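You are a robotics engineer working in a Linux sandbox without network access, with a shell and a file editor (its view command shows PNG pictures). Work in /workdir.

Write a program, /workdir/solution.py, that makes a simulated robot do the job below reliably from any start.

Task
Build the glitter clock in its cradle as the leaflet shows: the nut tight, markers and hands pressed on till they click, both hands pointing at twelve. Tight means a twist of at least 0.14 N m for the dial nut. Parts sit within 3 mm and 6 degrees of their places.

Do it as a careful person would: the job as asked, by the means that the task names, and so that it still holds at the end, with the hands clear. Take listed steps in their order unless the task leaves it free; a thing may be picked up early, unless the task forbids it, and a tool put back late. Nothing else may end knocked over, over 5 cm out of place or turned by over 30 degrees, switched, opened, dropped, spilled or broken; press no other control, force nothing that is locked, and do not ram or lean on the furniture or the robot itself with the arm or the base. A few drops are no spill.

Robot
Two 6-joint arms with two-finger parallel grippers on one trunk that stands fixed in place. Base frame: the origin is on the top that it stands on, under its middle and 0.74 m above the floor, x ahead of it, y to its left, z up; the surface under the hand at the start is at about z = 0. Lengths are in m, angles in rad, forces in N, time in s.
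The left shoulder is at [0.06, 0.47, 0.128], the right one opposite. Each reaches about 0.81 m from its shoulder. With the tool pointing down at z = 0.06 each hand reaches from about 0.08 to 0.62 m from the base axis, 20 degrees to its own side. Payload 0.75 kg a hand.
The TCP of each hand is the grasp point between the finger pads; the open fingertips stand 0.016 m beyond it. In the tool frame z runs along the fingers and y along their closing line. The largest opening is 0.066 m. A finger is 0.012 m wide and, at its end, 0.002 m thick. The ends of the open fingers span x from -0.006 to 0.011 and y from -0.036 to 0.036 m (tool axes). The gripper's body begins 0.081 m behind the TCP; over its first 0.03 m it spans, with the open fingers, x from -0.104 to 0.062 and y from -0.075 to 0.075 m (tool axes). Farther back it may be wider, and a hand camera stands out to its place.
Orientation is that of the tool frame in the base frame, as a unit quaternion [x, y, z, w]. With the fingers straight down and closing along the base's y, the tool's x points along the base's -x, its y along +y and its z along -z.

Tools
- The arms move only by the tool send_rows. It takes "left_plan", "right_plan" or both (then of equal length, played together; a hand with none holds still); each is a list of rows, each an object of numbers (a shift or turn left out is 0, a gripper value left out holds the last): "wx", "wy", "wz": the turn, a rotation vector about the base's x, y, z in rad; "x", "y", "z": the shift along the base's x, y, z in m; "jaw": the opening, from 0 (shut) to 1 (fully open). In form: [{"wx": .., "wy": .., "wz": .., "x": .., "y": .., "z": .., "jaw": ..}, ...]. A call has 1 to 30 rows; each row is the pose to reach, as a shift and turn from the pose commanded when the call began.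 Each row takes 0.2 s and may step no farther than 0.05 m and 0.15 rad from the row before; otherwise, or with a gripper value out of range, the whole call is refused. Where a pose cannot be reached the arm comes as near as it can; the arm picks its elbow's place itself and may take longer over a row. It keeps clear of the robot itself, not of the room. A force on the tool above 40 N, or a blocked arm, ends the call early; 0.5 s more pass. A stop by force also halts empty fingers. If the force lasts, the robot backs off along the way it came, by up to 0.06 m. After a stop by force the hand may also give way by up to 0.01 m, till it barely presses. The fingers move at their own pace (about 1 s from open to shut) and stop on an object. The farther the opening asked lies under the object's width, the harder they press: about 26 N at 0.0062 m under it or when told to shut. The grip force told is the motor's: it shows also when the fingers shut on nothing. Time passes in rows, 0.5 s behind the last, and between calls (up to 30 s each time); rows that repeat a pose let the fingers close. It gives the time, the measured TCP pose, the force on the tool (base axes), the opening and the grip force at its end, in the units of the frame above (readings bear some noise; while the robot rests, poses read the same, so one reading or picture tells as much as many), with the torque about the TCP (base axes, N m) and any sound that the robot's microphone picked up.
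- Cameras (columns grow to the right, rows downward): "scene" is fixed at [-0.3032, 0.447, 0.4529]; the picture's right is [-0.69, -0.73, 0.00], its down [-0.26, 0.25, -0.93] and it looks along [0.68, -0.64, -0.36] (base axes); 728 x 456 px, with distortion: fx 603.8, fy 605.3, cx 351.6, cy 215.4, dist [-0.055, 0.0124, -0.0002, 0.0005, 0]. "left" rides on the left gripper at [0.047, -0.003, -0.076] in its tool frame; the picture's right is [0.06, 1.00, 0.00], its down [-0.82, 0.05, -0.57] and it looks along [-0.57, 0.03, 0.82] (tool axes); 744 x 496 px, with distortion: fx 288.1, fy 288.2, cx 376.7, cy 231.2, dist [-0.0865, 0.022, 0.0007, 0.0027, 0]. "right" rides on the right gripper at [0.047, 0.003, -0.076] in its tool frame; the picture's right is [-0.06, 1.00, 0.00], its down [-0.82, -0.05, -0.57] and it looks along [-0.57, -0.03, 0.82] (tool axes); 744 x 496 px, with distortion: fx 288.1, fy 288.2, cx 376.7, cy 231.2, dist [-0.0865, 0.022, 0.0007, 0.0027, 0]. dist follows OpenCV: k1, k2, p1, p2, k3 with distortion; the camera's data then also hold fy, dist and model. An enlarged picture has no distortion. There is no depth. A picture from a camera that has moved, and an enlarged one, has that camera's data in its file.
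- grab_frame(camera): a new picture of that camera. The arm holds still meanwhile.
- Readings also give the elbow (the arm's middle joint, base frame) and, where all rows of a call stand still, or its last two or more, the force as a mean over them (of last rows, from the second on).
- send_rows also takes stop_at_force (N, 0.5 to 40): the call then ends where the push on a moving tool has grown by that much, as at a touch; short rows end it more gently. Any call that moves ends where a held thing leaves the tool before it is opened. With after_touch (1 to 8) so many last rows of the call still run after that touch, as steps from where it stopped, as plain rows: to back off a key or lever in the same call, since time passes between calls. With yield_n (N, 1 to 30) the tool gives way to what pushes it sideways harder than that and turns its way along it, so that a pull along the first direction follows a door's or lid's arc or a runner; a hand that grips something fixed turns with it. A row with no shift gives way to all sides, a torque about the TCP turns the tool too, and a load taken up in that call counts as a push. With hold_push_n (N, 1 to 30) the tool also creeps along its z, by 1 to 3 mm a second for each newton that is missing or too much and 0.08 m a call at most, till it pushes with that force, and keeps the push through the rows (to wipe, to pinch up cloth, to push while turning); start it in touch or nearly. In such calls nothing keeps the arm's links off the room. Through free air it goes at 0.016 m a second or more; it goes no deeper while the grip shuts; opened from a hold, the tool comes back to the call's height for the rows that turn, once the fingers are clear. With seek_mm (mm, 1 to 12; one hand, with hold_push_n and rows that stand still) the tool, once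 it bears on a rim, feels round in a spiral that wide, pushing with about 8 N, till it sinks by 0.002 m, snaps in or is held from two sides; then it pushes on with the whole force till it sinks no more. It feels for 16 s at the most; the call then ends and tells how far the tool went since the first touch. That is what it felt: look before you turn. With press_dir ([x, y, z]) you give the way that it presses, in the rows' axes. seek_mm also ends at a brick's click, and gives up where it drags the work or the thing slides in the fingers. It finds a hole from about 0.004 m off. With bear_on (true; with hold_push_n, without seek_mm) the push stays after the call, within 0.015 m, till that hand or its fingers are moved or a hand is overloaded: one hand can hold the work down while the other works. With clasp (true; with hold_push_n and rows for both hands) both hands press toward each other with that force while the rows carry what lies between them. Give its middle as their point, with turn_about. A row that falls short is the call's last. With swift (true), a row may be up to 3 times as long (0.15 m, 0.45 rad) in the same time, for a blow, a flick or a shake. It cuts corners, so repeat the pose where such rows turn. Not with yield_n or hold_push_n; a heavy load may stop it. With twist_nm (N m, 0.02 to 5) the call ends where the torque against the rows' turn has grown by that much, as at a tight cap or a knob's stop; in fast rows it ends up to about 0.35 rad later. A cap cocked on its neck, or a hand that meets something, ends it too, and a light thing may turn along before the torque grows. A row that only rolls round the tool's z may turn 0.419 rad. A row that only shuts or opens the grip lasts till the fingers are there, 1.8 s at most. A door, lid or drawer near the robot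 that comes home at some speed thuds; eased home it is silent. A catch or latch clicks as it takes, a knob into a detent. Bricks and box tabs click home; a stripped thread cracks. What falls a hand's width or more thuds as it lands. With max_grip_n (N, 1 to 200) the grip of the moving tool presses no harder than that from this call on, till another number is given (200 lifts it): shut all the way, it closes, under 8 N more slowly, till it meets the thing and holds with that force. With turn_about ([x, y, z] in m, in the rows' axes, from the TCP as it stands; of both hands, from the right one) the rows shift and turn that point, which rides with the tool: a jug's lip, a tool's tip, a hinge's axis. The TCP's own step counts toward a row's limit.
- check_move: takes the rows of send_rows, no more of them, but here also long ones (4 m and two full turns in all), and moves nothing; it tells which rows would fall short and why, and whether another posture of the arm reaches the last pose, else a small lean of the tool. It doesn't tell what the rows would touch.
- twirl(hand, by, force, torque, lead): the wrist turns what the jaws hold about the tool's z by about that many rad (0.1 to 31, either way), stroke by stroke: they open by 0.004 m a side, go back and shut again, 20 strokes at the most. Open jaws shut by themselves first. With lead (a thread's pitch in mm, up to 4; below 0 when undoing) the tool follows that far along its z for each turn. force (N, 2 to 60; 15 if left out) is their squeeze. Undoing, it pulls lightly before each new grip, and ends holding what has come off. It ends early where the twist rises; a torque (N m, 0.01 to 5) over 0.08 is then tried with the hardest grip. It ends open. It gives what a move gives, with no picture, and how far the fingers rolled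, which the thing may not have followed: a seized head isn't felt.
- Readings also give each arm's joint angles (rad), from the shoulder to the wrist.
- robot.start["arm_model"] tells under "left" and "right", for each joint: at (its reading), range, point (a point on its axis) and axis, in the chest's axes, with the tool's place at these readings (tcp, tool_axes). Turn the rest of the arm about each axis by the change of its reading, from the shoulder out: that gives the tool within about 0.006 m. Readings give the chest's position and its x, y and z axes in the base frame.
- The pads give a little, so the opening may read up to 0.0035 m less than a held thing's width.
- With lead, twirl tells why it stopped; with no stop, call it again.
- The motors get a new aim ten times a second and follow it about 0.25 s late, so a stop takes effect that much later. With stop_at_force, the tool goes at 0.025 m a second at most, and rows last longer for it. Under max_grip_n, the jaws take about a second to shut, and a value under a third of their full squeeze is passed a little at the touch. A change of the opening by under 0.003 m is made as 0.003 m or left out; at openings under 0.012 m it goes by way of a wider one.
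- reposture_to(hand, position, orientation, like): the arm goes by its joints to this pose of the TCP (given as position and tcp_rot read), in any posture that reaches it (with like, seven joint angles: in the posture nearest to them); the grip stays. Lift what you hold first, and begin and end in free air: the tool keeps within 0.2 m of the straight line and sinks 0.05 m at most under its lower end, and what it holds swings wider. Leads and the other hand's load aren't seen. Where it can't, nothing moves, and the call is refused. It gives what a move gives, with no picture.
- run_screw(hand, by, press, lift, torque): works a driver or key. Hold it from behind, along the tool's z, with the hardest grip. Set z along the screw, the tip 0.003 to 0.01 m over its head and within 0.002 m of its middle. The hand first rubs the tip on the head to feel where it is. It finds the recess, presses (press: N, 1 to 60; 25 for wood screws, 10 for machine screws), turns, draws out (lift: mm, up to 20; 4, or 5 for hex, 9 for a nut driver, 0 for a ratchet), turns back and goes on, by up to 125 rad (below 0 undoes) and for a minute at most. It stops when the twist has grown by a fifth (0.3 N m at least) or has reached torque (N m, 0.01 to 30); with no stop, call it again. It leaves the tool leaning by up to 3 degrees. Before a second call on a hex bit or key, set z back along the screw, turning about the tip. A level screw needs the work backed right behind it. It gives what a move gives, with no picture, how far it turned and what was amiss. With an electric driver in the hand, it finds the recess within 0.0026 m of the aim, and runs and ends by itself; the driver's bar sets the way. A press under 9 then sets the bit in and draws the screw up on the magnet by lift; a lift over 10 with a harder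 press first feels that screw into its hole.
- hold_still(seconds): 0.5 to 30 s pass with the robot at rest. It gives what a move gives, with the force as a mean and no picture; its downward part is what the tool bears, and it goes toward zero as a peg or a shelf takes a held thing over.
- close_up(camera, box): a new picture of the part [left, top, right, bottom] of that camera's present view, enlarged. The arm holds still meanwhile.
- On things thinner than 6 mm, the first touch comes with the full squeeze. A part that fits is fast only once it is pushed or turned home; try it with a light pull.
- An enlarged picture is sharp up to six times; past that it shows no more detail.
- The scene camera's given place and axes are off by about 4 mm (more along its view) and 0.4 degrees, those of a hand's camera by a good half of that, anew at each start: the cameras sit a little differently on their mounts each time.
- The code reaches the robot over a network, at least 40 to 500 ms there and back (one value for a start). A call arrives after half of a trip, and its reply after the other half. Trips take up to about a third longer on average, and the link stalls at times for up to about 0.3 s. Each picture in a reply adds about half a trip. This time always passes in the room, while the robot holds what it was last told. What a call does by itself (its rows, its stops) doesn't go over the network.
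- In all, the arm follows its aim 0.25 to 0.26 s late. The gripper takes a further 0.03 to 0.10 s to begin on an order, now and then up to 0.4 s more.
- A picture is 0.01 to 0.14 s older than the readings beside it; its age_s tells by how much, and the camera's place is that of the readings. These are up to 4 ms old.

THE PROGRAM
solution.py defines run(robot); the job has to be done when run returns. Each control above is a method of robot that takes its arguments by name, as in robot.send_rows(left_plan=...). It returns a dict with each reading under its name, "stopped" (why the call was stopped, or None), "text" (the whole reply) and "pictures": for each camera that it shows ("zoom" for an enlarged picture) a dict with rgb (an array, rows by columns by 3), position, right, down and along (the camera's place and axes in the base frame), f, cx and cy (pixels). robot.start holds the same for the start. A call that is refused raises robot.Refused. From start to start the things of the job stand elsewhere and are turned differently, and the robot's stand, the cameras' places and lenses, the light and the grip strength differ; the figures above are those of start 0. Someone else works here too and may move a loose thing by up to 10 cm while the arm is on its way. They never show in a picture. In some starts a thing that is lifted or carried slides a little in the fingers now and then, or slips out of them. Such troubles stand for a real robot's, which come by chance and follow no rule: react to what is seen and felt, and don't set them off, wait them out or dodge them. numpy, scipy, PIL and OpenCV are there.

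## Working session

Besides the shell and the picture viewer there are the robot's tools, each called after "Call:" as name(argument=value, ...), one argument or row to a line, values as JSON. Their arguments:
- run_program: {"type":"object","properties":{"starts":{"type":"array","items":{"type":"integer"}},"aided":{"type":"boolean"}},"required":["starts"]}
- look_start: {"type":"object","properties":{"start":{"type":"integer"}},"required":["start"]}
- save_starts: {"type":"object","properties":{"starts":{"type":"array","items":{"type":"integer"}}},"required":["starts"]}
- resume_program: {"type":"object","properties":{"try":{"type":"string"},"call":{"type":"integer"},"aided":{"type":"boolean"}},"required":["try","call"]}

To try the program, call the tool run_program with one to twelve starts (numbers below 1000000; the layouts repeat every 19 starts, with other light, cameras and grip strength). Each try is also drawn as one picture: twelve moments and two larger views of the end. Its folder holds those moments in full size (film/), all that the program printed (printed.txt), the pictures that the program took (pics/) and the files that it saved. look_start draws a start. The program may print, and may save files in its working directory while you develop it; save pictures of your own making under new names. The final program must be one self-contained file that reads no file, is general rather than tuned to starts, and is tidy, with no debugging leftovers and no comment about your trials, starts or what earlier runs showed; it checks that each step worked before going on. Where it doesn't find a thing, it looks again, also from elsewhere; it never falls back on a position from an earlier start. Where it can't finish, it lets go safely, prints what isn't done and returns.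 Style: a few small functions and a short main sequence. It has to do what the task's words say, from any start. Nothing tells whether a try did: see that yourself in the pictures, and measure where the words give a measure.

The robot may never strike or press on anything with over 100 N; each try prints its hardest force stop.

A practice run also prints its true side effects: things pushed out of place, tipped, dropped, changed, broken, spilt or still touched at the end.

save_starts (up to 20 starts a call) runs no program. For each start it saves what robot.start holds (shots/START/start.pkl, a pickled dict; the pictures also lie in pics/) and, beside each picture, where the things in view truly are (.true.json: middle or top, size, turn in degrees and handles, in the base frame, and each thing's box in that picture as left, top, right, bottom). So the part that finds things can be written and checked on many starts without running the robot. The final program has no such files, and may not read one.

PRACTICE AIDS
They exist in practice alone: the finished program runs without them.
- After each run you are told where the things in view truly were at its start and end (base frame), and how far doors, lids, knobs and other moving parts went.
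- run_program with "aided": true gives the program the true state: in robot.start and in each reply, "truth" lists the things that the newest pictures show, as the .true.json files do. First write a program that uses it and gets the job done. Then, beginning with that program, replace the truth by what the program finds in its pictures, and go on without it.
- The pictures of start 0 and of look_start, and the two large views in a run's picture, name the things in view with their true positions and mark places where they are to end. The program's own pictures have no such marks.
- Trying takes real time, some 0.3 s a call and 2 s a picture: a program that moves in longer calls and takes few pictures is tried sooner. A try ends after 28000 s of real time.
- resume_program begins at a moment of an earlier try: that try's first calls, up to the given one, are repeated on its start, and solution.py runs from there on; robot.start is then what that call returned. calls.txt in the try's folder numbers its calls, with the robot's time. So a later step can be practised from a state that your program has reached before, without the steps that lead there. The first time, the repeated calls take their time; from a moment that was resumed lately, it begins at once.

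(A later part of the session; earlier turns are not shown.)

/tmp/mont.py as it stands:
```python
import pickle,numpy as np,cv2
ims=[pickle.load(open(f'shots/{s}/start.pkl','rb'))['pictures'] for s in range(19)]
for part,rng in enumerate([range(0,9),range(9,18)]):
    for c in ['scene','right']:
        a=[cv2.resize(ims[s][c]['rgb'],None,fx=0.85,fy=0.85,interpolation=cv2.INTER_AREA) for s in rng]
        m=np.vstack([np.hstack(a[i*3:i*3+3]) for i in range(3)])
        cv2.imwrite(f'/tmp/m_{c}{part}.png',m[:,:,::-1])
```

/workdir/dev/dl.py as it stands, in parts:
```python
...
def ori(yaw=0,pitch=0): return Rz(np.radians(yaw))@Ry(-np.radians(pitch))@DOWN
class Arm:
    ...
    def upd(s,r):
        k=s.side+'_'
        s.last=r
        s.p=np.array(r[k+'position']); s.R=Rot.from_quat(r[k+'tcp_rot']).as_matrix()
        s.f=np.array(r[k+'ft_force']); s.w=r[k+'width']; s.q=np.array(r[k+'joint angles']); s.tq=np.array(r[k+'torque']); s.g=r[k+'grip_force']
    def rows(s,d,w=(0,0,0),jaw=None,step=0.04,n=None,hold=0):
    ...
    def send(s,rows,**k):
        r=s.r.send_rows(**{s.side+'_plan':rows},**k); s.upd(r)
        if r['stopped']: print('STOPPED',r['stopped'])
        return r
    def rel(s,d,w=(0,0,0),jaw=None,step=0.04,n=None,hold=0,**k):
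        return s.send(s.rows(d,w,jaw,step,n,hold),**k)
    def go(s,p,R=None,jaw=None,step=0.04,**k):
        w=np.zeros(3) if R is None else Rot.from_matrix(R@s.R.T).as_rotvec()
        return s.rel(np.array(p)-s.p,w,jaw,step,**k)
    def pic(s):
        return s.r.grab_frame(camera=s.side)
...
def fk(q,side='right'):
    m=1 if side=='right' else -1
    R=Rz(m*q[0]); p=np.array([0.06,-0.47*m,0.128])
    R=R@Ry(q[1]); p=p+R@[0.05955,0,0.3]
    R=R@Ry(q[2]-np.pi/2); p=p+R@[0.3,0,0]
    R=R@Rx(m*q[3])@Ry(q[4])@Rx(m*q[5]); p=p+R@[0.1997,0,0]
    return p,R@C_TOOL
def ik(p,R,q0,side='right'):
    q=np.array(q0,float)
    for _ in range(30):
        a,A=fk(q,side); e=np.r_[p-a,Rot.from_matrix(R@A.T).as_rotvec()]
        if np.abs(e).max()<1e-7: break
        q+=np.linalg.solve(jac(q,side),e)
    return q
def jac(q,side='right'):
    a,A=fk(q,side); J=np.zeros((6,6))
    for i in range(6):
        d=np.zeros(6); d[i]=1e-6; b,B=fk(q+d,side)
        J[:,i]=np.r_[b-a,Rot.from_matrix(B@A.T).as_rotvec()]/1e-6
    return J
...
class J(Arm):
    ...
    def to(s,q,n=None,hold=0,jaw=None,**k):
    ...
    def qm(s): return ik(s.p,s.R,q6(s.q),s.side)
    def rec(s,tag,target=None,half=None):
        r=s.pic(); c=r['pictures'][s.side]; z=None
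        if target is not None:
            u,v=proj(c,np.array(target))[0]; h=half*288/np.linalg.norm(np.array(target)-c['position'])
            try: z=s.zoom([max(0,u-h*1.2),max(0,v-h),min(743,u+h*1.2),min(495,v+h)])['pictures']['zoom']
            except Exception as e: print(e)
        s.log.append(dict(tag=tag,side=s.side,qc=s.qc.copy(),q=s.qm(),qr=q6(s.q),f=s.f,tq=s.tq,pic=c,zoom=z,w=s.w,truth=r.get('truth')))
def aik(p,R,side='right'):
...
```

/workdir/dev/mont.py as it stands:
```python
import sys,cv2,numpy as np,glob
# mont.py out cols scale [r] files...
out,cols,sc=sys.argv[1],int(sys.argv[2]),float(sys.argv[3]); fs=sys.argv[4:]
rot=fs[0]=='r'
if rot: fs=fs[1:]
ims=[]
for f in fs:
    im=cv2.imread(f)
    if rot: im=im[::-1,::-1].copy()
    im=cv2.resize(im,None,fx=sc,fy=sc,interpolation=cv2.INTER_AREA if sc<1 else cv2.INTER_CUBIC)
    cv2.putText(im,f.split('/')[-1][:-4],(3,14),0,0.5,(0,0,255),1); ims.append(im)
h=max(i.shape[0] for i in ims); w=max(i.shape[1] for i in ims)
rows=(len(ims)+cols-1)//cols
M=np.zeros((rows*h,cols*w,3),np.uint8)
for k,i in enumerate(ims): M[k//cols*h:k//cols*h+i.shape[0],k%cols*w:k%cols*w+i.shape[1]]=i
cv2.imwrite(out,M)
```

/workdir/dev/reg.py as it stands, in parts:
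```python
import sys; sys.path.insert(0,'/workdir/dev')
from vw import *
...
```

Call:
run_program(
  starts=[0],
  aided=true,
)

```text
start 0: the program ran to its end; ended at 61 s after 43 calls; force stops 8, the hardest at 56 N; side effects: none; picture: runs/008_start0/film.png
truly, at the start (base frame, m): clock cradle middle [0.404, -0.241, 0.021], turned -178.0 degrees; clock movement middle [0.113, -0.256, 0.024], turned -76.0 degrees; glitter clock dial middle [0.408, -0.453, 0.05], turned -84.0 degrees; dial nut middle [0.437, -0.04, 0.005], turned -122.0 degrees; small hour marker middle [0.192, 0.111, 0.007], turned 105.0 degrees; small hour marker middle [0.308, 0.034, 0.012], turned -90.0 degrees; large hour marker middle [0.308, 0.079, 0.012], turned -90.0 degrees; small hour marker middle [0.353, 0.034, 0.012], turned -90.0 degrees; small hour marker middle [0.263, -0.011, 0.012], turned -90.0 degrees; large hour marker middle [0.308, -0.056, 0.012], turned -90.0 degrees; small hour marker middle [0.236, -0.134, 0.007], turned 20.0 degrees; small hour marker middle [0.308, -0.011, 0.012], turned -90.0 degrees; large hour marker middle [0.317, -0.142, 0.008], turned 90.0 degrees; small hour marker middle [0.482, 0.025, 0.007], turned -17.0 degrees; small hour marker middle [0.278, -0.198, 0.007], turned -131.0 degrees; large hour marker middle [0.113, -0.051, 0.008], turned 40.0 degrees
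truly, at the end (base frame, m): clock cradle middle [0.404, -0.241, 0.021], turned -178.0 degrees; clock movement middle [0.113, -0.256, 0.024], turned -76.0 degrees; glitter clock dial middle [0.408, -0.453, 0.05], turned -84.0 degrees; dial nut middle [0.437, -0.04, 0.005], turned -122.0 degrees; small hour marker middle [0.192, 0.111, 0.007], turned 105.0 degrees; small hour marker middle [0.308, 0.034, 0.012], turned -90.0 degrees; large hour marker middle [0.308, 0.079, 0.012], turned -90.0 degrees; small hour marker middle [0.353, 0.034, 0.012], turned -90.0 degrees; small hour marker middle [0.263, -0.011, 0.012], turned -90.0 degrees; large hour marker middle [0.308, -0.056, 0.012], turned -90.0 degrees; small hour marker middle [0.236, -0.134, 0.007], turned 20.0 degrees; small hour marker middle [0.308, -0.011, 0.012], turned -90.0 degrees; large hour marker middle [0.317, -0.142, 0.008], turned 90.0 degrees; small hour marker middle [0.482, 0.025, 0.007], turned -17.0 degrees; small hour marker middle [0.278, -0.198, 0.007], turned -131.0 degrees; large hour marker middle [0.113, -0.051, 0.008], turned 40.0 degrees
limit at 56 N (the readings are from after the stop); the commanded pose is now the measured one']
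STOPPED stopped in row 2 (right hand): the force on the tool passed its limit at 48 N (the readings are from after the stop); the commanded pose is now the measured one
-0.035 t 52.5 p [ 241.  -309.1   16.1] lag [0. 0. 0. 0. 0. 0.] f [-0.7 -1.9  2.2] tau*10 [-2.5 -4.8  1.3 -1.1  2.   0.2] w 0.0 0.5 ['stops so far: 5, the hardest at 56 N', 'stopped in row 2 (right hand): the force on the tool passed its limit at 48 N (the readings are from after the stop); the commanded pose is now the measured one']
STOPPED stopped in row 2 (right hand): the force on the tool passed its limit at 55 N (the readings are from after the stop); the commanded pose is now the measured one
-0.045 t 53.7 p [ 241.  -309.    16.1] lag [0. 0. 0. 0. 0. 0.] f [-0.1 -2.7  1.7] tau*10 [-5.1 -3.5  2.7 -2.5  2.2  0.4] w 0.0003 1.1 ['stops so far: 6, the hardest at 56 N', 'stopped in row 2 (right hand): the force on the tool passed its limit at 55 N (the readings are from after the stop); the commanded pose is now the measured one']
STOPPED stopped in row 2 (right hand): the force on the tool passed its limit at 55 N (the readings are from after the stop); the commanded pose is now the measured one
-0.025 t 54.8 p [ 240.9 -308.9   16.1] lag [0. 0. 0. 0. 0. 0.] f [-0.9 -2.2  2.7] tau*10 [-2.6 -5.8  1.6 -1.   2.6  0.1] w 0.0003 0.9 ['stops so far: 7, the hardest at 56 N', 'stopped in row 2 (right hand): the force on the tool passed its limit at 55 N (the readings are from after the stop); the commanded pose is now the measured one']
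STOPPED stopped in row 3 (right hand): the force on the tool passed its limit at 48 N (the readings are from after the stop); the commanded pose is now the measured one
-0.005 t 56.0 p [ 241.1 -308.9   16.1] lag [0. 0. 0. 0. 0. 0.] f [-0.7 -1.9  2.5] tau*10 [-2.7 -5.5  0.8 -0.8  2.1  0.4] w 0.0003 0.4 ['stops so far: 8, the hardest at 56 N', 'stopped in row 3 (right hand): the force on the tool passed its limit at 48 N (the readings are from after the stop); the commanded pose is now the measured one']
0.015 t 57.6 p [ 240.1 -309.8   16.3] lag [ 1.1  9.2 -4.4 -2.6  5.1  3.3] f [-2.2 -0.5  0.4] tau*10 [ 2.7 -0.7  5.5  1.1  2.  -0.1] w 0.0 0.2 ['stops so far: 8, the hardest at 56 N']
0.035 t 59.2 p [ 236.7 -313.    28.7] lag [  3.2 -16.8 -10.4  -4.8   6.6   4.8] f [-0.9 -0.2 -6.5] tau*10 [ 1.  14.7 15.8  0.8 -0.1  0.1] w 0.0 0.1 ['stops so far: 8, the hardest at 56 N']
```

```bash
cd /workdir; cat runs/008_start0/printed.txt | head -22 | cut -c1-330;  python3 dev/mont.py /tmp/a.png 3 0.8 runs/008_start0/pics/*zoom.png $(ls runs/008_start0/pics/*right.png | tail -1)
```

```text
every row is in reach
right hand would fall short: row 1 (row 1: joint 5 at its end (1 is at the shoulder); short by 0.332 m and 0.0 rad; no clear posture reaches the last pose from here)
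[] 5.4
repost t 5.4 p [ 240.1 -309.6  115.7] lag [ -2.4 -23.4   4.8   1.8  -4.7  -4.7] f [5.3 5.6 1.4] tau*10 [  1.8  -2.8 -26.6   0.8 -13.7  -0.2] w 0.0661 0.1 []
1 t 8.2 p [ 234.6 -313.9  112.5] lag [ -3.4 -17.9 -12.2   0.7 -12.9  -5.3] f [-0.3  0.1 -5.2] tau*10 [ 0.3 14.1 16.2  1.2  1.7  0.3] w 0.0661 0.0 []
-1 t 11.0 p [ 241.4 -311.1  121.9] lag [ 6.6  5.8  1.8  0.9 -1.3  9. ] f [ 0.5 -0.3  3.7] tau*10 [ -0.9 -10.5 -12.5  -1.6  -2.   -0.4] w 0.0661 0.1 []
1 t 13.8 p [ 235.5 -313.   112. ] lag [ -0.8 -21.7 -10.5  -3.   -8.9  -1.3] f [-0.3  1.5 -5.2] tau*10 [ 2.4 13.1 12.4  2.9 -1.   0.7] w 0.0661 0.0 []
-1 t 16.6 p [ 240.3 -309.4  121.2] lag [-2.5  5.1 -0.1  2.   3.1 -3. ] f [ 1.2 -0.7  3. ] tau*10 [ -2.7  -9.1 -11.5  -3.1  -2.7  -0.5] w 0.0661 0.0 []
hold t 18.4 p [ 239.9 -309.7  120.7] lag [-2.   4.9 -1.7  1.   3.1 -2. ] f [ 1.4 -0.7  2.6] tau*10 [ -3.3  -8.5 -11.3  -3.1  -3.4  -0.2] w 0.0661 0.1 []
hold t 22.2 p [ 239.  -310.6  119.8] lag [-0.9  6.8 -6.6  0.   4.3 -0.6] f [ 0.4 -0.5  2. ] tau*10 [-1.  -5.7 -6.4 -1.8 -0.9 -0.5] w 0.0661 0.1 []
hold t 33.0 p [ 237.8 -311.3  118.5] lag [-2.8  4.7 -9.5  1.   2.1 -2.8] f [-0.2  0.2  1. ] tau*10 [ 0.9 -2.9 -3.2  0.3 -0.5 -0.2] w 0.0661 0.0 []
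jaw1 t 34.0 p [ 237.7 -311.3  118.4] lag [-3.1  4.9 -9.9  1.   2.4 -3.1] f [-0.7 -0.9  1.9] tau*10 [-0.4 -4.8 -2.1 -0.9  1.9 -0.1] w 0.0661 0.0 []
jaw0.6 t 36.2 p [ 236.9 -311.4  118.3] lag [-5.   3.9 -9.5  0.9 -1.6 -3.1] f [-0.6 -1.1  1.5] tau*10 [-1.1 -2.6  0.4 -0.5  3.2  0.1] w 0.04 0.1 []
jaw0.3 t 38.3 p [ 236.9 -311.4  118.2] lag [-5.   3.8 -9.7  0.9 -1.2 -5. ] f [-0.9 -0.4  1.7] tau*10 [ 1.1 -3.7 -1.5  0.   2.2 -0.4] w 0.0199 0.0 []
jaw0.1 t 40.4 p [ 236.9 -311.4  118.2] lag [-4.2  2.5 -8.7 -0.1 -2.8 -3.9] f [-0.9 -0.9  0.8] tau*10 [-0.3 -1.4  2.1 -0.2  2.9  0.1] w 0.0059 0.1 []
jaw0 t 42.2 p [ 236.9 -311.4  118.1] lag [-4.2  2.4 -8.9 -0.1 -2.4 -3.9] f [-0.3 -1.1  1.1] tau*10 [-1.2 -2.   0.4 -1.5  2.4 -0.3] w 0.0 20.7 []
0.03 t 45.1 p [ 241.  -311.1   30.1] lag [ 5.4  1.3 -1.   1.2  1.5  4.9] f [0.1 1.  4.8] tau*10 [  1.9 -10.1 -11.4   0.4   0.7  -0.2] w 0.0 21.4 []
0.015 t 46.7 p [ 241.2 -310.6   15.9] lag [ 4.4  2.4  1.6  1.3 -2.2  5.7] f [ 1.6 -0.6 12.1] tau*10 [ -3.8 -27.1 -25.5  -2.    1.4   0.2] w 0.0 20.5 []
STOPPED stopped in row 3 (right hand): the force on the tool passed its limit at 47 N (the readings are from after the stop); the commanded pose is now the measured one
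0.005 t 47.9 p [ 240.4 -309.2   16.3] lag [0. 0. 0. 0. 0. 0.] f [-1.8 -1.1 -1. ] tau*10 [0.6 3.2 9.2 1.  2.6 0.3] w 0.0 0.1 ['stops so far: 1, the hardest at 47 N', 'stopped in row 3 (right hand): the force on the tool passed its limit at 47 N (the readings are from after the stop); the commanded pose is now the measured one']
STOPPED stopped in row 2 (right hand): the force on the tool passed its limit at 53 N (the readings are from after the stop); the commanded pose is now the measured one
-0.005 t 49.1 p [ 241.1 -309.3   16.1] lag [0. 0. 0. 0. 0. 0.] f [-2.2 -1.6  0.1] tau*10 [0.5 0.3 8.6 0.6 2.9 0.1] w 0.0 0.0 ['stops so far: 2, the hardest at 53 N', 'stopped in row 2 (right hand): the force on the tool passed its limit at 53 N (the readings are from after the stop); the commanded pose is now the measured one']
```

View /tmp/a.png

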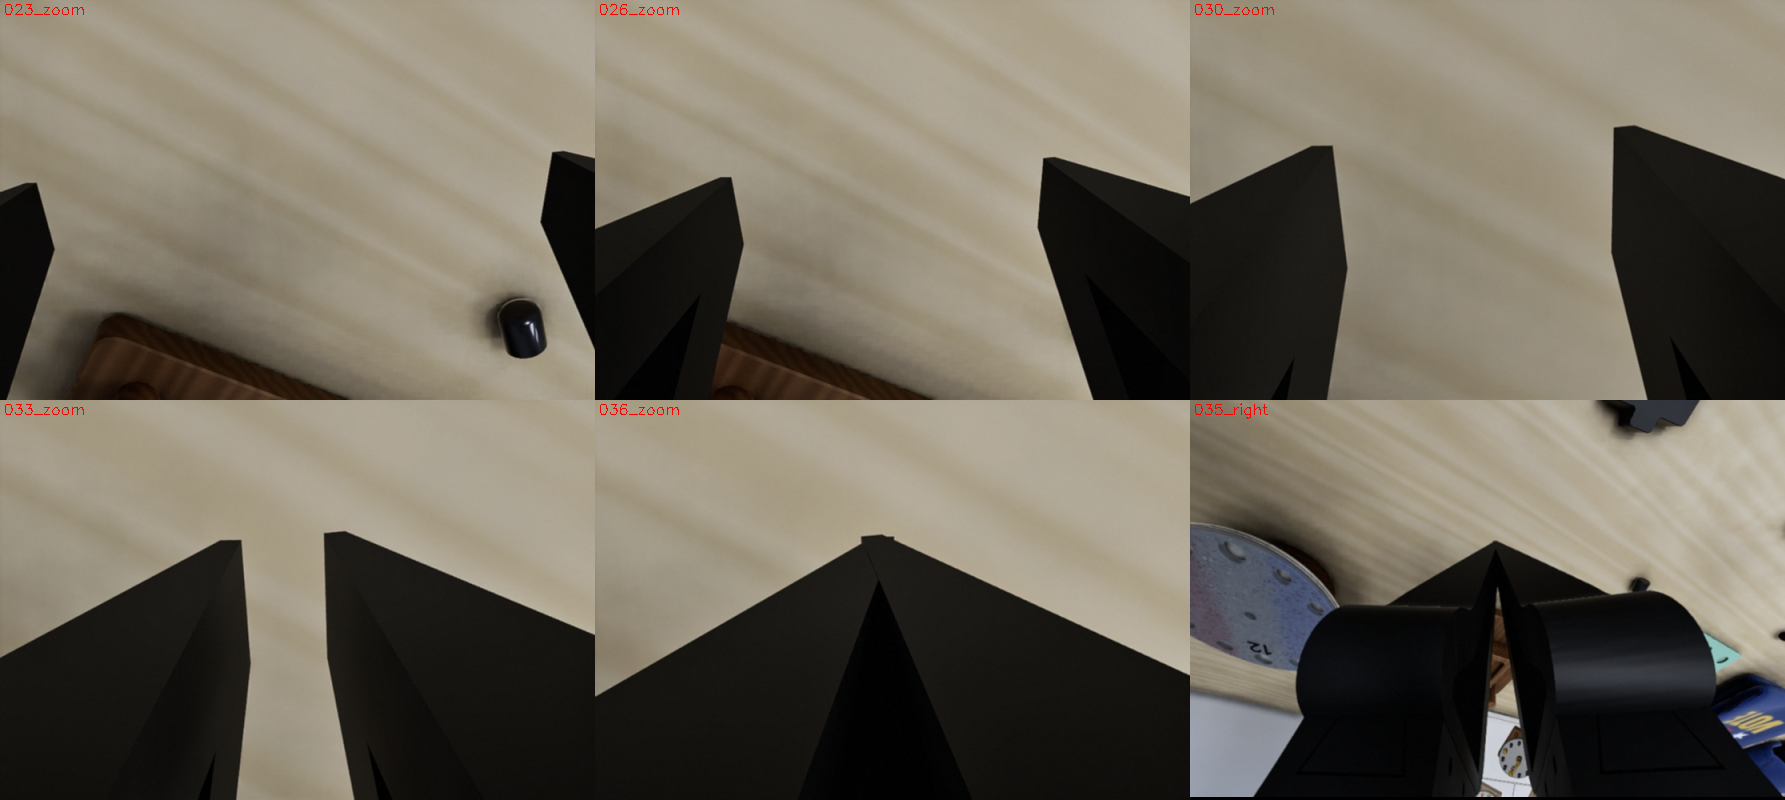

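```bash
cd /workdir; cat >> dev/dl.py <<'E'
_Rc=np.array([[-0.06,0.998,0],[-0.8176,-0.049,-0.5736],[-0.5725,-0.0344,0.8192]]).T
_Rc=Rot.from_matrix(_Rc).as_matrix()
def qcam(c,q0,side='right'):
    R=Rot.from_matrix(np.array([c['right'],c['down'],c['along']]).T).as_matrix()@_Rc.T
    return ik(c['position']-R@[0.047,0.003,-0.076],R,q0,side)
E
cat > solution.py <<'E'
import sys; sys.path.insert(0,'/workdir/dev')
from dl import *
def run(robot):
    L=Arm(robot,'left'); R=J(robot,'right')
    L.go([0.25,0.4,0.25],ori(0,0))
    p=np.array([0.36,-0.23,0.11]); Rm=ori(30,0); q0=aik(p,Rm)
    R.to(q0); log=[]
    def rec(tag):
        c=R.pic()['pictures']['right']; r={k:v for k,v in R.last.items() if k not in('pictures','truth')}
        log.append(dict(tag=tag,qc=R.qc.copy(),r=r,q=qcam(c,R.qm()),tau=jac(R.qm()).T@np.r_[R.f,R.tq],t=R.last['t']))
    def hold(s): R.upd(robot.hold_still(seconds=s)); rec(f'hold{s}')
    def seq(qs):
        a,A=fk(R.qc); rows=[]
        for q in qs:
            b,B=fk(q); rows.append(dict(zip(('x','y','z','wx','wy','wz'),map(float,np.r_[b-a,Rot.from_matrix(B@A.T).as_rotvec()]))))
        R.send(rows); R.qc=np.array(qs[-1])
    for s in (1,-1):
        R.to(q0-s*0.06); R.to(q0,n=8); rec(f'slow{s}')
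        for h in (0.5,1,2,4,8,20): hold(h)
    for s in (1,-1):
        R.to(q0-s*0.06); R.to(q0,n=1); rec(f'fast{s}'); hold(2)
    for amp in (np.array([5,18,10,5,5,5])*1e-3,np.array([10,25,15,10,10,10])*1e-3):
      for rep in (1,2):
        for s in (1,-1):
            R.to(q0-s*0.06); R.to(q0,n=4)
            seq([q0+amp*k for k in np.repeat([1,-0.9,0.8,-0.7,0.6,-0.5,0],rep)]); rec(f'dither{s} rep{rep}'); hold(3)
    hold(25)
    for d in (3,6,9,6,3,0):
        R.to(q0+d*1e-3); rec(f'step{d}'); hold(1); hold(4)
    pickle.dump(log,open('log.pkl','wb'))
E
cat > /tmp/t.py <<'E'
import sys; sys.path.insert(0,'/workdir/dev')
from dl import *
np.set_printoptions(precision=1,suppress=True,linewidth=170,formatter={'float':lambda v:f'{v:5.1f}'})
L=pickle.load(open(sys.argv[1],'rb')); q0=L[0]['qc']
for l in L: print(f"{l['tag']:15s}{l['t']:6.1f}",(l['q']-q0)*1e3,'tau',l['tau']*10,'p',(np.array(l['r']['right_position'])-fk(l['q'])[0])*1e3)
E
```

```text
(no output)
```

Call:
run_program(
  starts=[1],
  aided=true,
)

```text
start 1: the program ran to its end; ended at 262 s after 128 calls; force stops 0; side effects: none; picture: runs/009_start1/film.png
truly, at the start (base frame, m): clock cradle middle [0.411, -0.211, 0.021], turned -12.0 degrees; clock movement middle [0.146, -0.276, 0.024], turned 57.0 degrees; glitter clock dial middle [0.349, -0.424, 0.05], turned -95.0 degrees; dial nut middle [0.481, -0.083, 0.005], turned 160.0 degrees; small hour marker middle [0.172, 0.055, 0.007], turned -145.0 degrees; small hour marker middle [0.308, 0.034, 0.012], turned -90.0 degrees; large hour marker middle [0.308, 0.079, 0.012], turned -90.0 degrees; small hour marker middle [0.353, 0.034, 0.012], turned -90.0 degrees; small hour marker middle [0.124, -0.111,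 0.007], turned 24.0 degrees; large hour marker middle [0.273, -0.123, 0.008], turned -121.0 degrees; small hour marker middle [0.237, -0.162, 0.007], turned -11.0 degrees; small hour marker middle [0.299, -0.043, 0.013], turned 29.0 degrees; large hour marker middle [0.353, -0.011, 0.012], turned -90.0 degrees; small hour marker middle [0.4, 0.065, 0.007], turned 91.0 degrees; small hour marker middle [0.406, -0.09, 0.007], turned 102.0 degrees; large hour marker middle [0.263, 0.034, 0.012], turned -90.0 degrees
truly, at the end (base frame, m): clock cradle middle [0.411, -0.211, 0.021], turned -12.0 degrees; clock movement middle [0.146, -0.276, 0.024], turned 57.0 degrees; glitter clock dial middle [0.349, -0.424, 0.05], turned -95.0 degrees; dial nut middle [0.481, -0.083, 0.005], turned 160.0 degrees; small hour marker middle [0.172, 0.055, 0.007], turned -145.0 degrees; small hour marker middle [0.308, 0.034, 0.012], turned -90.0 degrees; large hour marker middle [0.308, 0.079, 0.012], turned -90.0 degrees; small hour marker middle [0.353, 0.034, 0.012], turned -90.0 degrees; small hour marker middle [0.124, -0.111, 0.007], turned 24.0 degrees; large hour marker middle [0.273, -0.123, 0.008], turned -121.0 degrees; small hour marker middle [0.237, -0.162, 0.007], turned -11.0 degrees; small hour marker middle [0.299, -0.043, 0.013], turned 29.0 degrees; large hour marker middle [0.353, -0.011, 0.012], turned -90.0 degrees; small hour marker middle [0.4, 0.065, 0.007], turned 91.0 degrees; small hour marker middle [0.406, -0.09, 0.007], turned 102.0 degrees; large hour marker middle [0.263, 0.034, 0.012], turned -90.0 degrees
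```

```bash
cd /workdir; python3 /tmp/t.py runs/009_start1/log.pkl
```

```text
slow1             7.9 [ -6.1 -17.8   9.6   2.9  -7.5 -11.2] tau [  2.7 -12.6 -10.0   0.7  -2.0  -0.5] p [  0.4  -0.1   0.1]
hold0.5           9.5 [ -6.0 -17.6  11.1   3.0  -7.2 -11.4] tau [ -1.2  -8.4  -8.5  -1.5  -2.4  -0.4] p [  0.2  -0.1   0.1]
hold1            11.5 [ -5.1 -17.4  12.6   3.3  -7.2 -10.3] tau [  0.6  -9.8  -8.4  -0.3  -1.6  -0.5] p [  0.4  -0.3   0.1]
hold2            14.6 [ -4.9 -16.8  13.9   3.4  -6.9 -10.3] tau [  1.5  -3.8  -2.6  -0.0  -0.8  -0.5] p [  0.4  -0.0  -0.0]
hold4            19.6 [ -4.4 -15.7  15.0   3.6  -6.5 -10.2] tau [ -1.3  -4.1   2.4  -0.9   3.5  -0.3] p [  0.2   0.1  -0.1]
hold8            28.6 [ -4.4 -14.3  15.8   4.1  -5.5 -10.5] tau [  0.7  -5.8  -0.1   0.1   2.6  -0.2] p [  0.2   0.3  -0.3]
hold20           49.7 [ -4.2 -11.3  15.8   4.2  -4.8 -10.5] tau [  2.0  -1.5  -1.1   0.5  -0.3  -0.4] p [  0.2   0.1  -0.3]
slow-1           53.5 [ -2.4  15.5  17.4   9.5   2.7  -1.2] tau [  2.0  14.0   7.9   1.9  -0.5   0.8] p [ -0.0   0.2  -0.3]
hold0.5          55.0 [ -2.7  14.7  16.2   9.4   2.4  -1.4] tau [ -3.3  10.4   4.5  -1.0  -0.2   0.6] p [  0.2   0.1  -0.5]
hold1            57.1 [ -2.8  13.9  15.4   9.0   1.2  -1.4] tau [  0.5   7.3   1.3   0.7  -1.7   0.4] p [  0.3   0.0  -0.1]
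hold2            60.1 [ -4.2  12.7  13.6   9.4   0.8  -2.6] tau [  1.3  10.5   2.3   1.8  -2.5   0.6] p [  0.1   0.2  -0.1]
hold4            65.2 [ -4.7  10.0  11.9   9.2   1.0  -2.3] tau [ -0.0   7.2  -2.7   0.9  -4.9   0.4] p [  0.3   0.3  -0.3]
hold8            74.2 [ -4.7   7.9  10.7   8.8  -0.5  -2.2] tau [ -1.4   4.5  -3.4  -0.0  -4.2   0.2] p [  0.2   0.1  -0.3]
hold20           95.2 [ -5.3   3.3   9.7   8.5  -0.7  -2.9] tau [ -2.5   5.7  -2.3  -0.9  -4.4   0.2] p [  0.1   0.0  -0.4]
fast1            97.8 [ -6.8 -16.6   0.1   3.6  -5.3  -9.3] tau [  0.1  -9.0  -7.5  -0.8  -2.7  -0.3] p [  0.9   0.0   0.3]
hold2           100.9 [ -6.3 -15.9   1.7   3.8  -4.3  -8.8] tau [ -1.9  -7.5  -4.3  -1.6  -0.7  -0.3] p [  0.3   0.3   0.1]
fast-1          103.5 [ -1.6  21.9   8.6   8.4  -0.0  -3.4] tau [  2.5  15.1  11.2   1.4   0.9   0.2] p [ -0.3   0.0  -0.8]
hold2           106.6 [ -1.4  20.6   5.8   8.2   0.4  -2.8] tau [  1.0  12.0   7.8   0.9  -0.8   0.2] p [  0.2  -0.0  -0.2]
dither1 rep1    111.7 [ -6.0  -6.7  13.2   9.2  -3.8 -11.2] tau [  4.6  -3.7  -3.8   2.0   0.0   0.2] p [  0.2  -0.1   0.0]
hold3           115.8 [ -6.4  -6.8  14.9   9.4  -4.1 -11.2] tau [  0.9  -5.2 -13.3  -0.3  -5.5  -0.3] p [  0.2  -0.1  -0.0]
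dither-1 rep1   120.8 [ -1.2   8.9  18.1   4.4  -5.4  -3.3] tau [  0.3   8.9   4.9   0.1  -1.5   0.2] p [  0.1   0.3  -0.3]
hold3           124.9 [ -1.4   7.2  16.4   4.5  -4.7  -3.3] tau [  2.5  10.2   3.1   1.7  -3.3   0.5] p [  0.1   0.3  -0.3]
dither1 rep2    131.6 [ -6.7  -2.3  16.7   7.2  -7.9  -8.5] tau [  0.0   2.3  -6.3  -0.5  -4.3  -0.4] p [  0.3   0.3  -0.1]
hold3           135.6 [ -6.4  -3.0  17.5   7.4  -8.4  -8.4] tau [  1.2  -0.3  -9.2   0.2  -5.2  -0.1] p [  0.4   0.2  -0.2]
dither-1 rep2   142.1 [ -3.8  -0.7  15.4   7.7  -6.8  -7.6] tau [ -2.2  -3.4 -17.7  -1.8  -8.7  -0.4] p [  0.3   0.1  -0.1]
hold3           146.2 [ -3.4  -1.8  17.7   7.9  -7.4  -7.4] tau [  4.2   0.7  -9.7   1.6  -6.1   0.0] p [  0.5   0.0  -0.1]
dither1 rep1    151.3 [ -3.2  -3.1  19.1   8.9  -2.0  -5.0] tau [  2.1   9.7   9.4   0.3  -0.0  -0.1] p [ -0.0   0.0   0.0]
hold3           155.3 [ -3.0  -3.2  16.4   9.2  -1.0  -4.5] tau [  0.7   6.2   7.9  -0.1   0.9  -0.2] p [  0.1  -0.1  -0.1]
dither-1 rep1   160.4 [ -2.5   8.6  10.9   6.0  -2.6  -5.0] tau [ -1.6   6.0  -5.5  -0.9  -6.1   0.0] p [  0.4   0.3  -0.3]
hold3           164.5 [ -2.1   7.2  10.8   6.1  -2.8  -4.8] tau [ -1.2   4.1  -7.0  -0.5  -6.6  -0.1] p [  0.3   0.3  -0.2]
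dither1 rep2    171.0 [ -5.6  -4.1  20.9   8.7  -6.6 -10.5] tau [  3.7   7.0   9.8   1.7   3.6   0.5] p [  0.1  -0.2  -0.1]
hold3           175.0 [ -5.6  -4.5  20.2   8.9  -6.6 -10.4] tau [ -1.0   2.1   1.1  -0.8  -0.1   0.0] p [  0.2  -0.1  -0.0]
dither-1 rep2   181.5 [ -5.0   1.9  11.9   6.1  -5.3  -7.7] tau [ -0.2  -0.2  -9.2  -0.9  -6.1  -0.4] p [ -0.0   0.1  -0.4]
hold3           185.6 [ -4.9   1.2  12.0   6.3  -5.2  -7.7] tau [ -1.0   2.6  -4.6  -1.0  -4.7  -0.2] p [ -0.0   0.1  -0.4]
hold25          211.6 [ -4.5  -3.2  13.9   6.9  -6.0  -7.4] tau [ -2.0   0.2  -6.7  -1.0  -4.7   0.3] p [  0.3   0.2  -0.0]
step3           212.9 [ -4.8  -2.7  12.9  10.9  -2.1  -8.1] tau [ -0.2   1.8  11.5  -0.9   4.9  -0.3] p [  0.5   0.1  -0.3]
hold1           214.9 [ -4.6  -2.1  11.8  11.1  -1.5  -8.0] tau [  3.0   3.7   7.7   1.0   2.1  -0.3] p [  0.4  -0.0  -0.3]
hold4           219.9 [ -4.2  -1.8  10.7  11.3  -0.4  -7.9] tau [ -2.5   0.1   6.6  -1.6   3.5  -0.1] p [  0.4  -0.0  -0.4]
step6           221.2 [  2.6  -1.5  15.8  10.2  -0.8  -1.2] tau [ -3.3  -6.0 -15.5  -1.3  -7.4  -0.1] p [  0.6   0.5   0.1]
hold1           223.2 [  3.0  -1.7  16.9  10.0  -0.6  -1.1] tau [ -2.7  -5.9 -10.6  -0.8  -4.4  -0.0] p [  0.5   0.4  -0.0]
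hold4           228.3 [  3.2  -1.5  18.4   9.7  -0.3  -1.1] tau [ -3.2  -2.5  -4.6  -0.9  -1.9   0.3] p [  0.1   0.5  -0.2]
step9           229.6 [  3.7  -1.5  20.3  14.2  -0.4  -1.3] tau [ -1.3  -7.5 -14.9  -0.8  -6.9   0.3] p [  0.4   0.4   0.2]
hold1           231.6 [  3.7  -1.7  21.6  14.3  -0.1  -1.5] tau [ -0.6  -1.7  -8.5  -0.7  -5.2  -0.1] p [  0.4   0.5   0.0]
hold4           236.7 [  4.6  -1.6  22.9  14.3   0.6  -0.8] tau [  1.7  -2.3  -8.1  -0.1  -4.9  -0.4] p [  0.4   0.1  -0.2]
step6           237.9 [  3.7  -1.7  19.0  14.6   6.0  -2.6] tau [  1.7   7.9  22.7   0.7   9.6   0.6] p [ -0.0  -0.1  -1.1]
hold1           239.9 [  3.0  -1.6  18.1  14.6   6.4  -3.2] tau [  3.3   1.0   8.8   1.4   4.9  -0.1] p [  0.1  -0.1  -0.2]
hold4           245.0 [  1.7  -1.3  16.8  14.5   6.7  -3.7] tau [  2.9  -1.1   5.5   1.4   3.6  -0.5] p [  0.1   0.1  -0.4]
step3           246.2 [  2.0  -1.1  16.3   8.7   6.6  -3.2] tau [  4.3   2.9   8.1   2.5   4.8  -0.2] p [  0.2   0.1  -0.2]
hold1           248.3 [  1.7  -1.3  15.6   8.6   6.6  -3.2] tau [ -0.0   0.9   3.2   0.2   2.7   0.0] p [  0.3   0.0  -0.3]
hold4           253.3 [  1.1  -1.4  15.2   8.9   5.5  -3.8] tau [  1.8   1.8   1.7   1.1   0.8  -0.2] p [  0.2   0.2   0.0]
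step0           254.6 [ -1.8  -0.8  14.5   8.4  -2.1  -6.3] tau [  2.7   0.9  -5.0   1.6  -2.1   0.1] p [ -0.2  -0.1  -0.1]
hold1           256.6 [ -2.2  -1.2  14.5   8.3  -2.4  -6.4] tau [  0.2   2.4  -4.8   0.2  -3.0   0.3] p [ -0.2  -0.1  -0.1]
hold4           261.7 [ -3.0  -1.9  14.8   8.3  -3.5  -6.6] tau [  1.2   1.0   0.8   0.6   1.2   0.5] p [ -0.2  -0.0  -0.1]
```

```bash
cd /workdir; cat > solution.py <<'E'
import sys; sys.path.insert(0,'/workdir/dev')
from dl import *
def run(robot):
    L=Arm(robot,'left'); R=J(robot,'right')
    L.go([0.25,0.4,0.25],ori(0,0))
    p=np.array([0.36,-0.23,0.11]); Rm=ori(30,0); q0=aik(p,Rm)
    R.to(q0); log=[]
    def rec(tag):
        c=R.pic()['pictures']['right']; r={k:v for k,v in R.last.items() if k not in('pictures','truth')}
        log.append(dict(tag=tag,qc=R.qc.copy(),r=r,q=qcam(c,R.qm()),tau=jac(R.qm()).T@np.r_[R.f,R.tq],t=R.last['t']))
    def hold(s): R.upd(robot.hold_still(seconds=s)); rec(f'hold{s}')
    hold(30); hold(30)
    for i in range(6): R.rel([0,0,0],hold=19); rec('zero')
    for i in range(14): R.rel([0.0004,0,0],hold=19); rec('x.4')
    for i in range(8): R.rel([0,0.0013,0],hold=19); rec('y1.3')
    for i in range(10): R.rel([0,0,0],[0,0,0.002],hold=19); rec('wz2')
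    for i in range(8): R.rel([0,0,0],[0,0.002,0],hold=19); rec('wy2')
    pickle.dump(log,open('log.pkl','wb'))
E
sed -i "s/'p',(np.array(l\['r'\]\['right_position'\])-fk(l\['q'\])\[0\])\*1e3/'p',(fk(l['q'])[0]-fk(q0)[0])*1e3/" /tmp/t.py
```

```text
(no output)
```

Call:
run_program(
  starts=[1],
  aided=true,
)

```text
start 1: the program ran to its end; ended at 299 s after 98 calls; force stops 0; side effects: none; picture: runs/010_start1/film.png
truly, at the start (base frame, m): clock cradle middle [0.411, -0.211, 0.021], turned -12.0 degrees; clock movement middle [0.146, -0.276, 0.024], turned 57.0 degrees; glitter clock dial middle [0.349, -0.424, 0.05], turned -95.0 degrees; dial nut middle [0.481, -0.083, 0.005], turned 160.0 degrees; small hour marker middle [0.172, 0.055, 0.007], turned -145.0 degrees; small hour marker middle [0.308, 0.034, 0.012], turned -90.0 degrees; large hour marker middle [0.308, 0.079, 0.012], turned -90.0 degrees; small hour marker middle [0.353, 0.034, 0.012], turned -90.0 degrees; small hour marker middle [0.124, -0.111, 0.007], turned 24.0 degrees; large hour marker middle [0.273, -0.123, 0.008], turned -121.0 degrees; small hour marker middle [0.237, -0.162, 0.007], turned -11.0 degrees; small hour marker middle [0.299, -0.043, 0.013], turned 29.0 degrees; large hour marker middle [0.353, -0.011, 0.012], turned -90.0 degrees; small hour marker middle [0.4, 0.065, 0.007], turned 91.0 degrees; small hour marker middle [0.406, -0.09, 0.007], turned 102.0 degrees; large hour marker middle [0.263, 0.034, 0.012], turned -90.0 degrees
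truly, at the end (base frame, m): clock cradle middle [0.411, -0.211, 0.021], turned -12.0 degrees; clock movement middle [0.146, -0.276, 0.024], turned 57.0 degrees; glitter clock dial middle [0.349, -0.424, 0.05], turned -95.0 degrees; dial nut middle [0.481, -0.083, 0.005], turned 160.0 degrees; small hour marker middle [0.172, 0.055, 0.007], turned -145.0 degrees; small hour marker middle [0.308, 0.034, 0.012], turned -90.0 degrees; large hour marker middle [0.308, 0.079, 0.012], turned -90.0 degrees; small hour marker middle [0.353, 0.034, 0.012], turned -90.0 degrees; small hour marker middle [0.124, -0.111, 0.007], turned 24.0 degrees; large hour marker middle [0.273, -0.123, 0.008], turned -121.0 degrees; small hour marker middle [0.237, -0.162, 0.007], turned -11.0 degrees; small hour marker middle [0.299, -0.043, 0.013], turned 29.0 degrees; large hour marker middle [0.353, -0.011, 0.012], turned -90.0 degrees; small hour marker middle [0.4, 0.065, 0.007], turned 91.0 degrees; small hour marker middle [0.406, -0.09, 0.007], turned 102.0 degrees; large hour marker middle [0.263, 0.034, 0.012], turned -90.0 degrees
```

```bash
cd /workdir; python3 /tmp/t.py runs/010_start1/log.pkl | sed 's/  */ /g'
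```

```text
hold30 35.2 [ -3.2 -9.0 8.6 6.3 -2.0 -3.1] tau [ -1.0 -2.7 3.9 -0.4 4.3 0.2] p [ -1.6 -1.3 1.1]
hold30 66.2 [ -2.8 -5.1 7.9 5.7 -2.3 -3.5] tau [ -1.2 -0.1 -1.1 -0.7 -0.4 0.0] p [ -1.5 -1.2 -0.3]
zero 71.3 [ -2.7 -4.8 8.0 5.7 -2.3 -3.6] tau [ -2.0 -1.5 0.5 -1.0 1.4 0.1] p [ -1.5 -1.2 -0.4]
zero 76.3 [ -2.7 -4.5 8.0 5.7 -2.3 -3.8] tau [ -0.4 -0.2 2.0 -0.1 1.5 0.1] p [ -1.5 -1.2 -0.5]
zero 81.4 [ -2.7 -4.3 8.1 5.7 -2.3 -3.8] tau [ -0.9 -0.9 0.3 -0.8 0.5 -0.1] p [ -1.5 -1.2 -0.6]
zero 86.5 [ -2.7 -4.1 8.2 5.6 -2.4 -3.8] tau [ -4.2 -0.8 1.3 -2.3 1.1 -0.2] p [ -1.5 -1.2 -0.7]
zero 91.5 [ -2.9 -3.6 7.9 5.6 -2.4 -4.1] tau [ -4.0 -2.1 -1.0 -1.6 0.5 0.1] p [ -1.4 -1.2 -0.8]
zero 96.6 [ -2.8 -3.5 7.9 5.6 -2.2 -4.1] tau [ -0.8 2.0 2.9 -0.5 1.3 -0.2] p [ -1.5 -1.2 -0.8]
x.4 101.6 [ -2.7 -2.4 7.5 5.8 -2.6 -4.1] tau [ -3.3 -4.6 -3.4 -1.3 -0.0 0.3] p [ -1.4 -1.0 -1.2]
x.4 106.7 [ -2.2 -1.9 7.1 5.8 -2.8 -3.9] tau [ 2.7 -1.6 1.5 1.1 2.2 -0.1] p [ -1.4 -0.8 -1.3]
x.4 111.7 [ -2.8 -1.7 6.3 5.9 -3.1 -4.2] tau [ 3.2 -0.5 5.5 1.9 4.2 0.3] p [ -1.0 -0.8 -1.1]
x.4 116.8 [ -3.1 -1.6 6.2 5.8 -2.9 -4.2] tau [ -0.3 -0.8 4.0 -0.1 3.2 0.2] p [ -0.9 -0.9 -1.1]
x.4 121.8 [ -4.3 -1.6 5.1 5.3 -1.9 -4.9] tau [ -2.1 3.0 6.6 -1.0 2.4 0.1] p [ -0.5 -1.2 -0.8]
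x.4 126.9 [ -4.7 -1.5 5.0 5.4 -1.7 -5.1] tau [ -2.7 -0.3 1.0 -0.9 1.1 0.4] p [ -0.4 -1.3 -0.8]
x.4 132.0 [ -5.2 -1.2 4.6 5.4 -1.7 -6.0] tau [ -0.8 4.7 15.2 0.1 6.5 0.4] p [ -0.2 -1.4 -0.8]
x.4 137.0 [ -5.5 -0.2 2.3 5.7 -1.6 -6.4] tau [ 1.0 2.6 9.9 1.2 5.2 0.5] p [ 0.3 -1.1 -0.6]
x.4 142.1 [ -6.0 0.3 1.5 5.7 -1.7 -6.6] tau [ 0.5 3.7 8.3 0.1 3.7 -0.0] p [ 0.7 -1.0 -0.6]
x.4 147.1 [ -6.2 0.5 1.0 5.7 -1.3 -6.6] tau [ 5.4 -1.2 2.1 2.7 1.8 0.2] p [ 0.8 -1.1 -0.5]
x.4 152.2 [ -6.3 0.8 -1.7 5.3 0.3 -6.5] tau [ 2.6 1.1 8.3 1.3 4.4 0.1] p [ 1.2 -0.8 0.2]
x.4 157.2 [ -6.6 1.5 -3.1 5.3 0.8 -6.6] tau [ -2.4 -0.7 2.8 -1.1 2.8 0.3] p [ 1.6 -0.7 0.3]
x.4 162.3 [ -8.1 2.5 -2.6 6.0 -0.2 -9.5] tau [ 1.9 -3.7 -1.9 0.9 1.0 0.2] p [ 1.9 -1.1 -0.2]
x.4 167.3 [ -8.7 3.2 -2.8 6.0 -0.3 -9.7] tau [ 0.5 0.0 3.5 0.4 2.5 0.6] p [ 2.1 -1.2 -0.5]
y1.3 172.4 [ -9.0 3.3 -4.6 5.7 0.0 -10.2] tau [ -3.3 2.7 14.8 -1.7 7.8 -0.1] p [ 2.5 -1.1 0.0]
y1.3 177.5 [ -7.3 4.3 -7.3 5.7 1.5 -9.5] tau [ -2.0 2.4 4.9 -1.0 2.1 -0.1] p [ 2.5 -0.2 0.4]
y1.3 182.5 [ -6.5 5.2 -8.5 5.8 0.3 -9.8] tau [ -1.7 3.3 16.1 -1.1 8.5 0.1] p [ 2.8 0.4 0.4]
y1.3 187.6 [ -2.7 6.2 -13.8 5.6 2.6 -6.6] tau [ -2.4 1.8 14.8 -1.0 7.6 -0.0] p [ 2.8 2.2 1.5]
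y1.3 192.6 [ 0.6 10.0 -17.6 5.8 2.7 -3.2] tau [ 3.4 -1.5 14.5 1.8 9.7 -0.2] p [ 2.8 3.9 1.1]
y1.3 197.7 [ 3.5 13.7 -21.8 5.5 4.0 0.0] tau [ -1.8 0.3 14.8 -1.6 9.2 -0.6] p [ 2.9 5.4 0.8]
y1.3 202.7 [ 6.3 17.0 -26.0 5.8 5.0 2.6] tau [ 1.6 3.8 19.3 0.4 10.4 -0.3] p [ 2.9 6.9 0.7]
y1.3 207.8 [ 7.4 18.2 -28.0 5.4 5.6 3.6] tau [ -4.7 -0.3 10.4 -2.5 5.9 -0.2] p [ 3.1 7.5 0.8]
wz2 212.9 [ 8.1 19.0 -29.0 5.4 6.3 3.7] tau [ -3.6 -0.5 8.9 -1.5 5.5 0.1] p [ 3.0 7.8 0.8]
wz2 217.9 [ 8.2 20.1 -30.2 5.4 6.6 3.7] tau [ 1.3 2.6 9.7 0.3 5.2 -0.1] p [ 3.2 8.0 0.7]
wz2 223.0 [ 8.1 21.3 -30.8 5.4 6.6 3.6] tau [ 0.8 2.0 6.4 0.3 3.8 -0.1] p [ 3.4 8.1 0.4]
wz2 228.0 [ 6.2 21.9 -32.3 9.8 8.4 -7.3] tau [ 3.2 0.4 11.1 1.2 6.2 -0.0] p [ 3.4 8.2 0.6]
wz2 233.1 [ 5.8 22.8 -33.8 10.0 9.4 -7.3] tau [ -0.8 3.0 13.1 -0.8 6.2 -0.2] p [ 3.6 8.2 0.7]
wz2 238.1 [ 5.7 23.4 -34.2 10.3 10.3 -7.5] tau [ 0.4 -2.6 1.5 -0.2 1.3 -0.3] p [ 3.6 8.2 0.5]
wz2 243.2 [ 5.3 24.6 -34.6 10.0 10.9 -8.1] tau [ 0.8 -1.9 1.6 0.2 1.3 0.2] p [ 3.7 8.0 0.2]
wz2 248.3 [ 5.3 25.3 -34.6 10.2 11.3 -8.2] tau [ 2.2 -0.2 2.8 0.3 1.7 -0.4] p [ 3.6 8.0 -0.1]
wz2 253.3 [ 6.3 25.9 -34.4 6.5 10.9 -8.3] tau [ -1.5 0.1 1.7 -0.0 2.4 0.2] p [ 3.8 7.8 -0.4]
wz2 258.4 [ 7.0 25.4 -33.2 6.6 9.6 -8.3] tau [ -0.4 -3.7 -0.1 0.2 2.8 0.4] p [ 3.5 7.9 -0.5]
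wy2 263.4 [ 7.5 25.7 -32.8 6.5 9.1 -8.4] tau [ -0.5 -0.8 2.7 0.3 2.7 0.4] p [ 3.4 8.0 -0.7]
wy2 268.5 [ 7.8 26.1 -32.7 6.3 8.6 -8.5] tau [ -2.9 -1.3 2.5 -0.8 2.7 0.5] p [ 3.4 8.1 -1.0]
wy2 273.5 [ 7.1 27.2 -37.6 10.3 17.4 -17.9] tau [ 2.7 3.8 16.3 1.0 8.3 0.2] p [ 2.9 8.3 -0.0]
wy2 278.6 [ 6.5 28.5 -39.1 10.7 17.1 -19.2] tau [ 3.5 1.2 11.7 1.7 7.6 0.3] p [ 3.4 8.5 -0.1]
wy2 283.6 [ 5.9 29.3 -39.8 10.9 17.0 -19.4] tau [ 1.6 1.4 9.3 0.5 5.8 0.0] p [ 3.7 8.5 -0.2]
wy2 288.7 [ 5.6 30.3 -39.6 11.1 16.5 -19.6] tau [ -0.4 -1.8 0.9 -0.5 2.2 -0.4] p [ 3.7 8.5 -0.6]
wy2 293.8 [ 4.4 30.4 -40.4 15.3 18.8 -21.1] tau [ 1.8 2.5 12.5 0.4 6.0 -0.0] p [ 3.4 8.6 -0.4]
wy2 298.8 [ 4.0 31.5 -41.9 15.6 19.6 -21.2] tau [ -1.6 0.2 8.3 -1.4 4.7 -0.1] p [ 3.6 8.7 -0.4]
```

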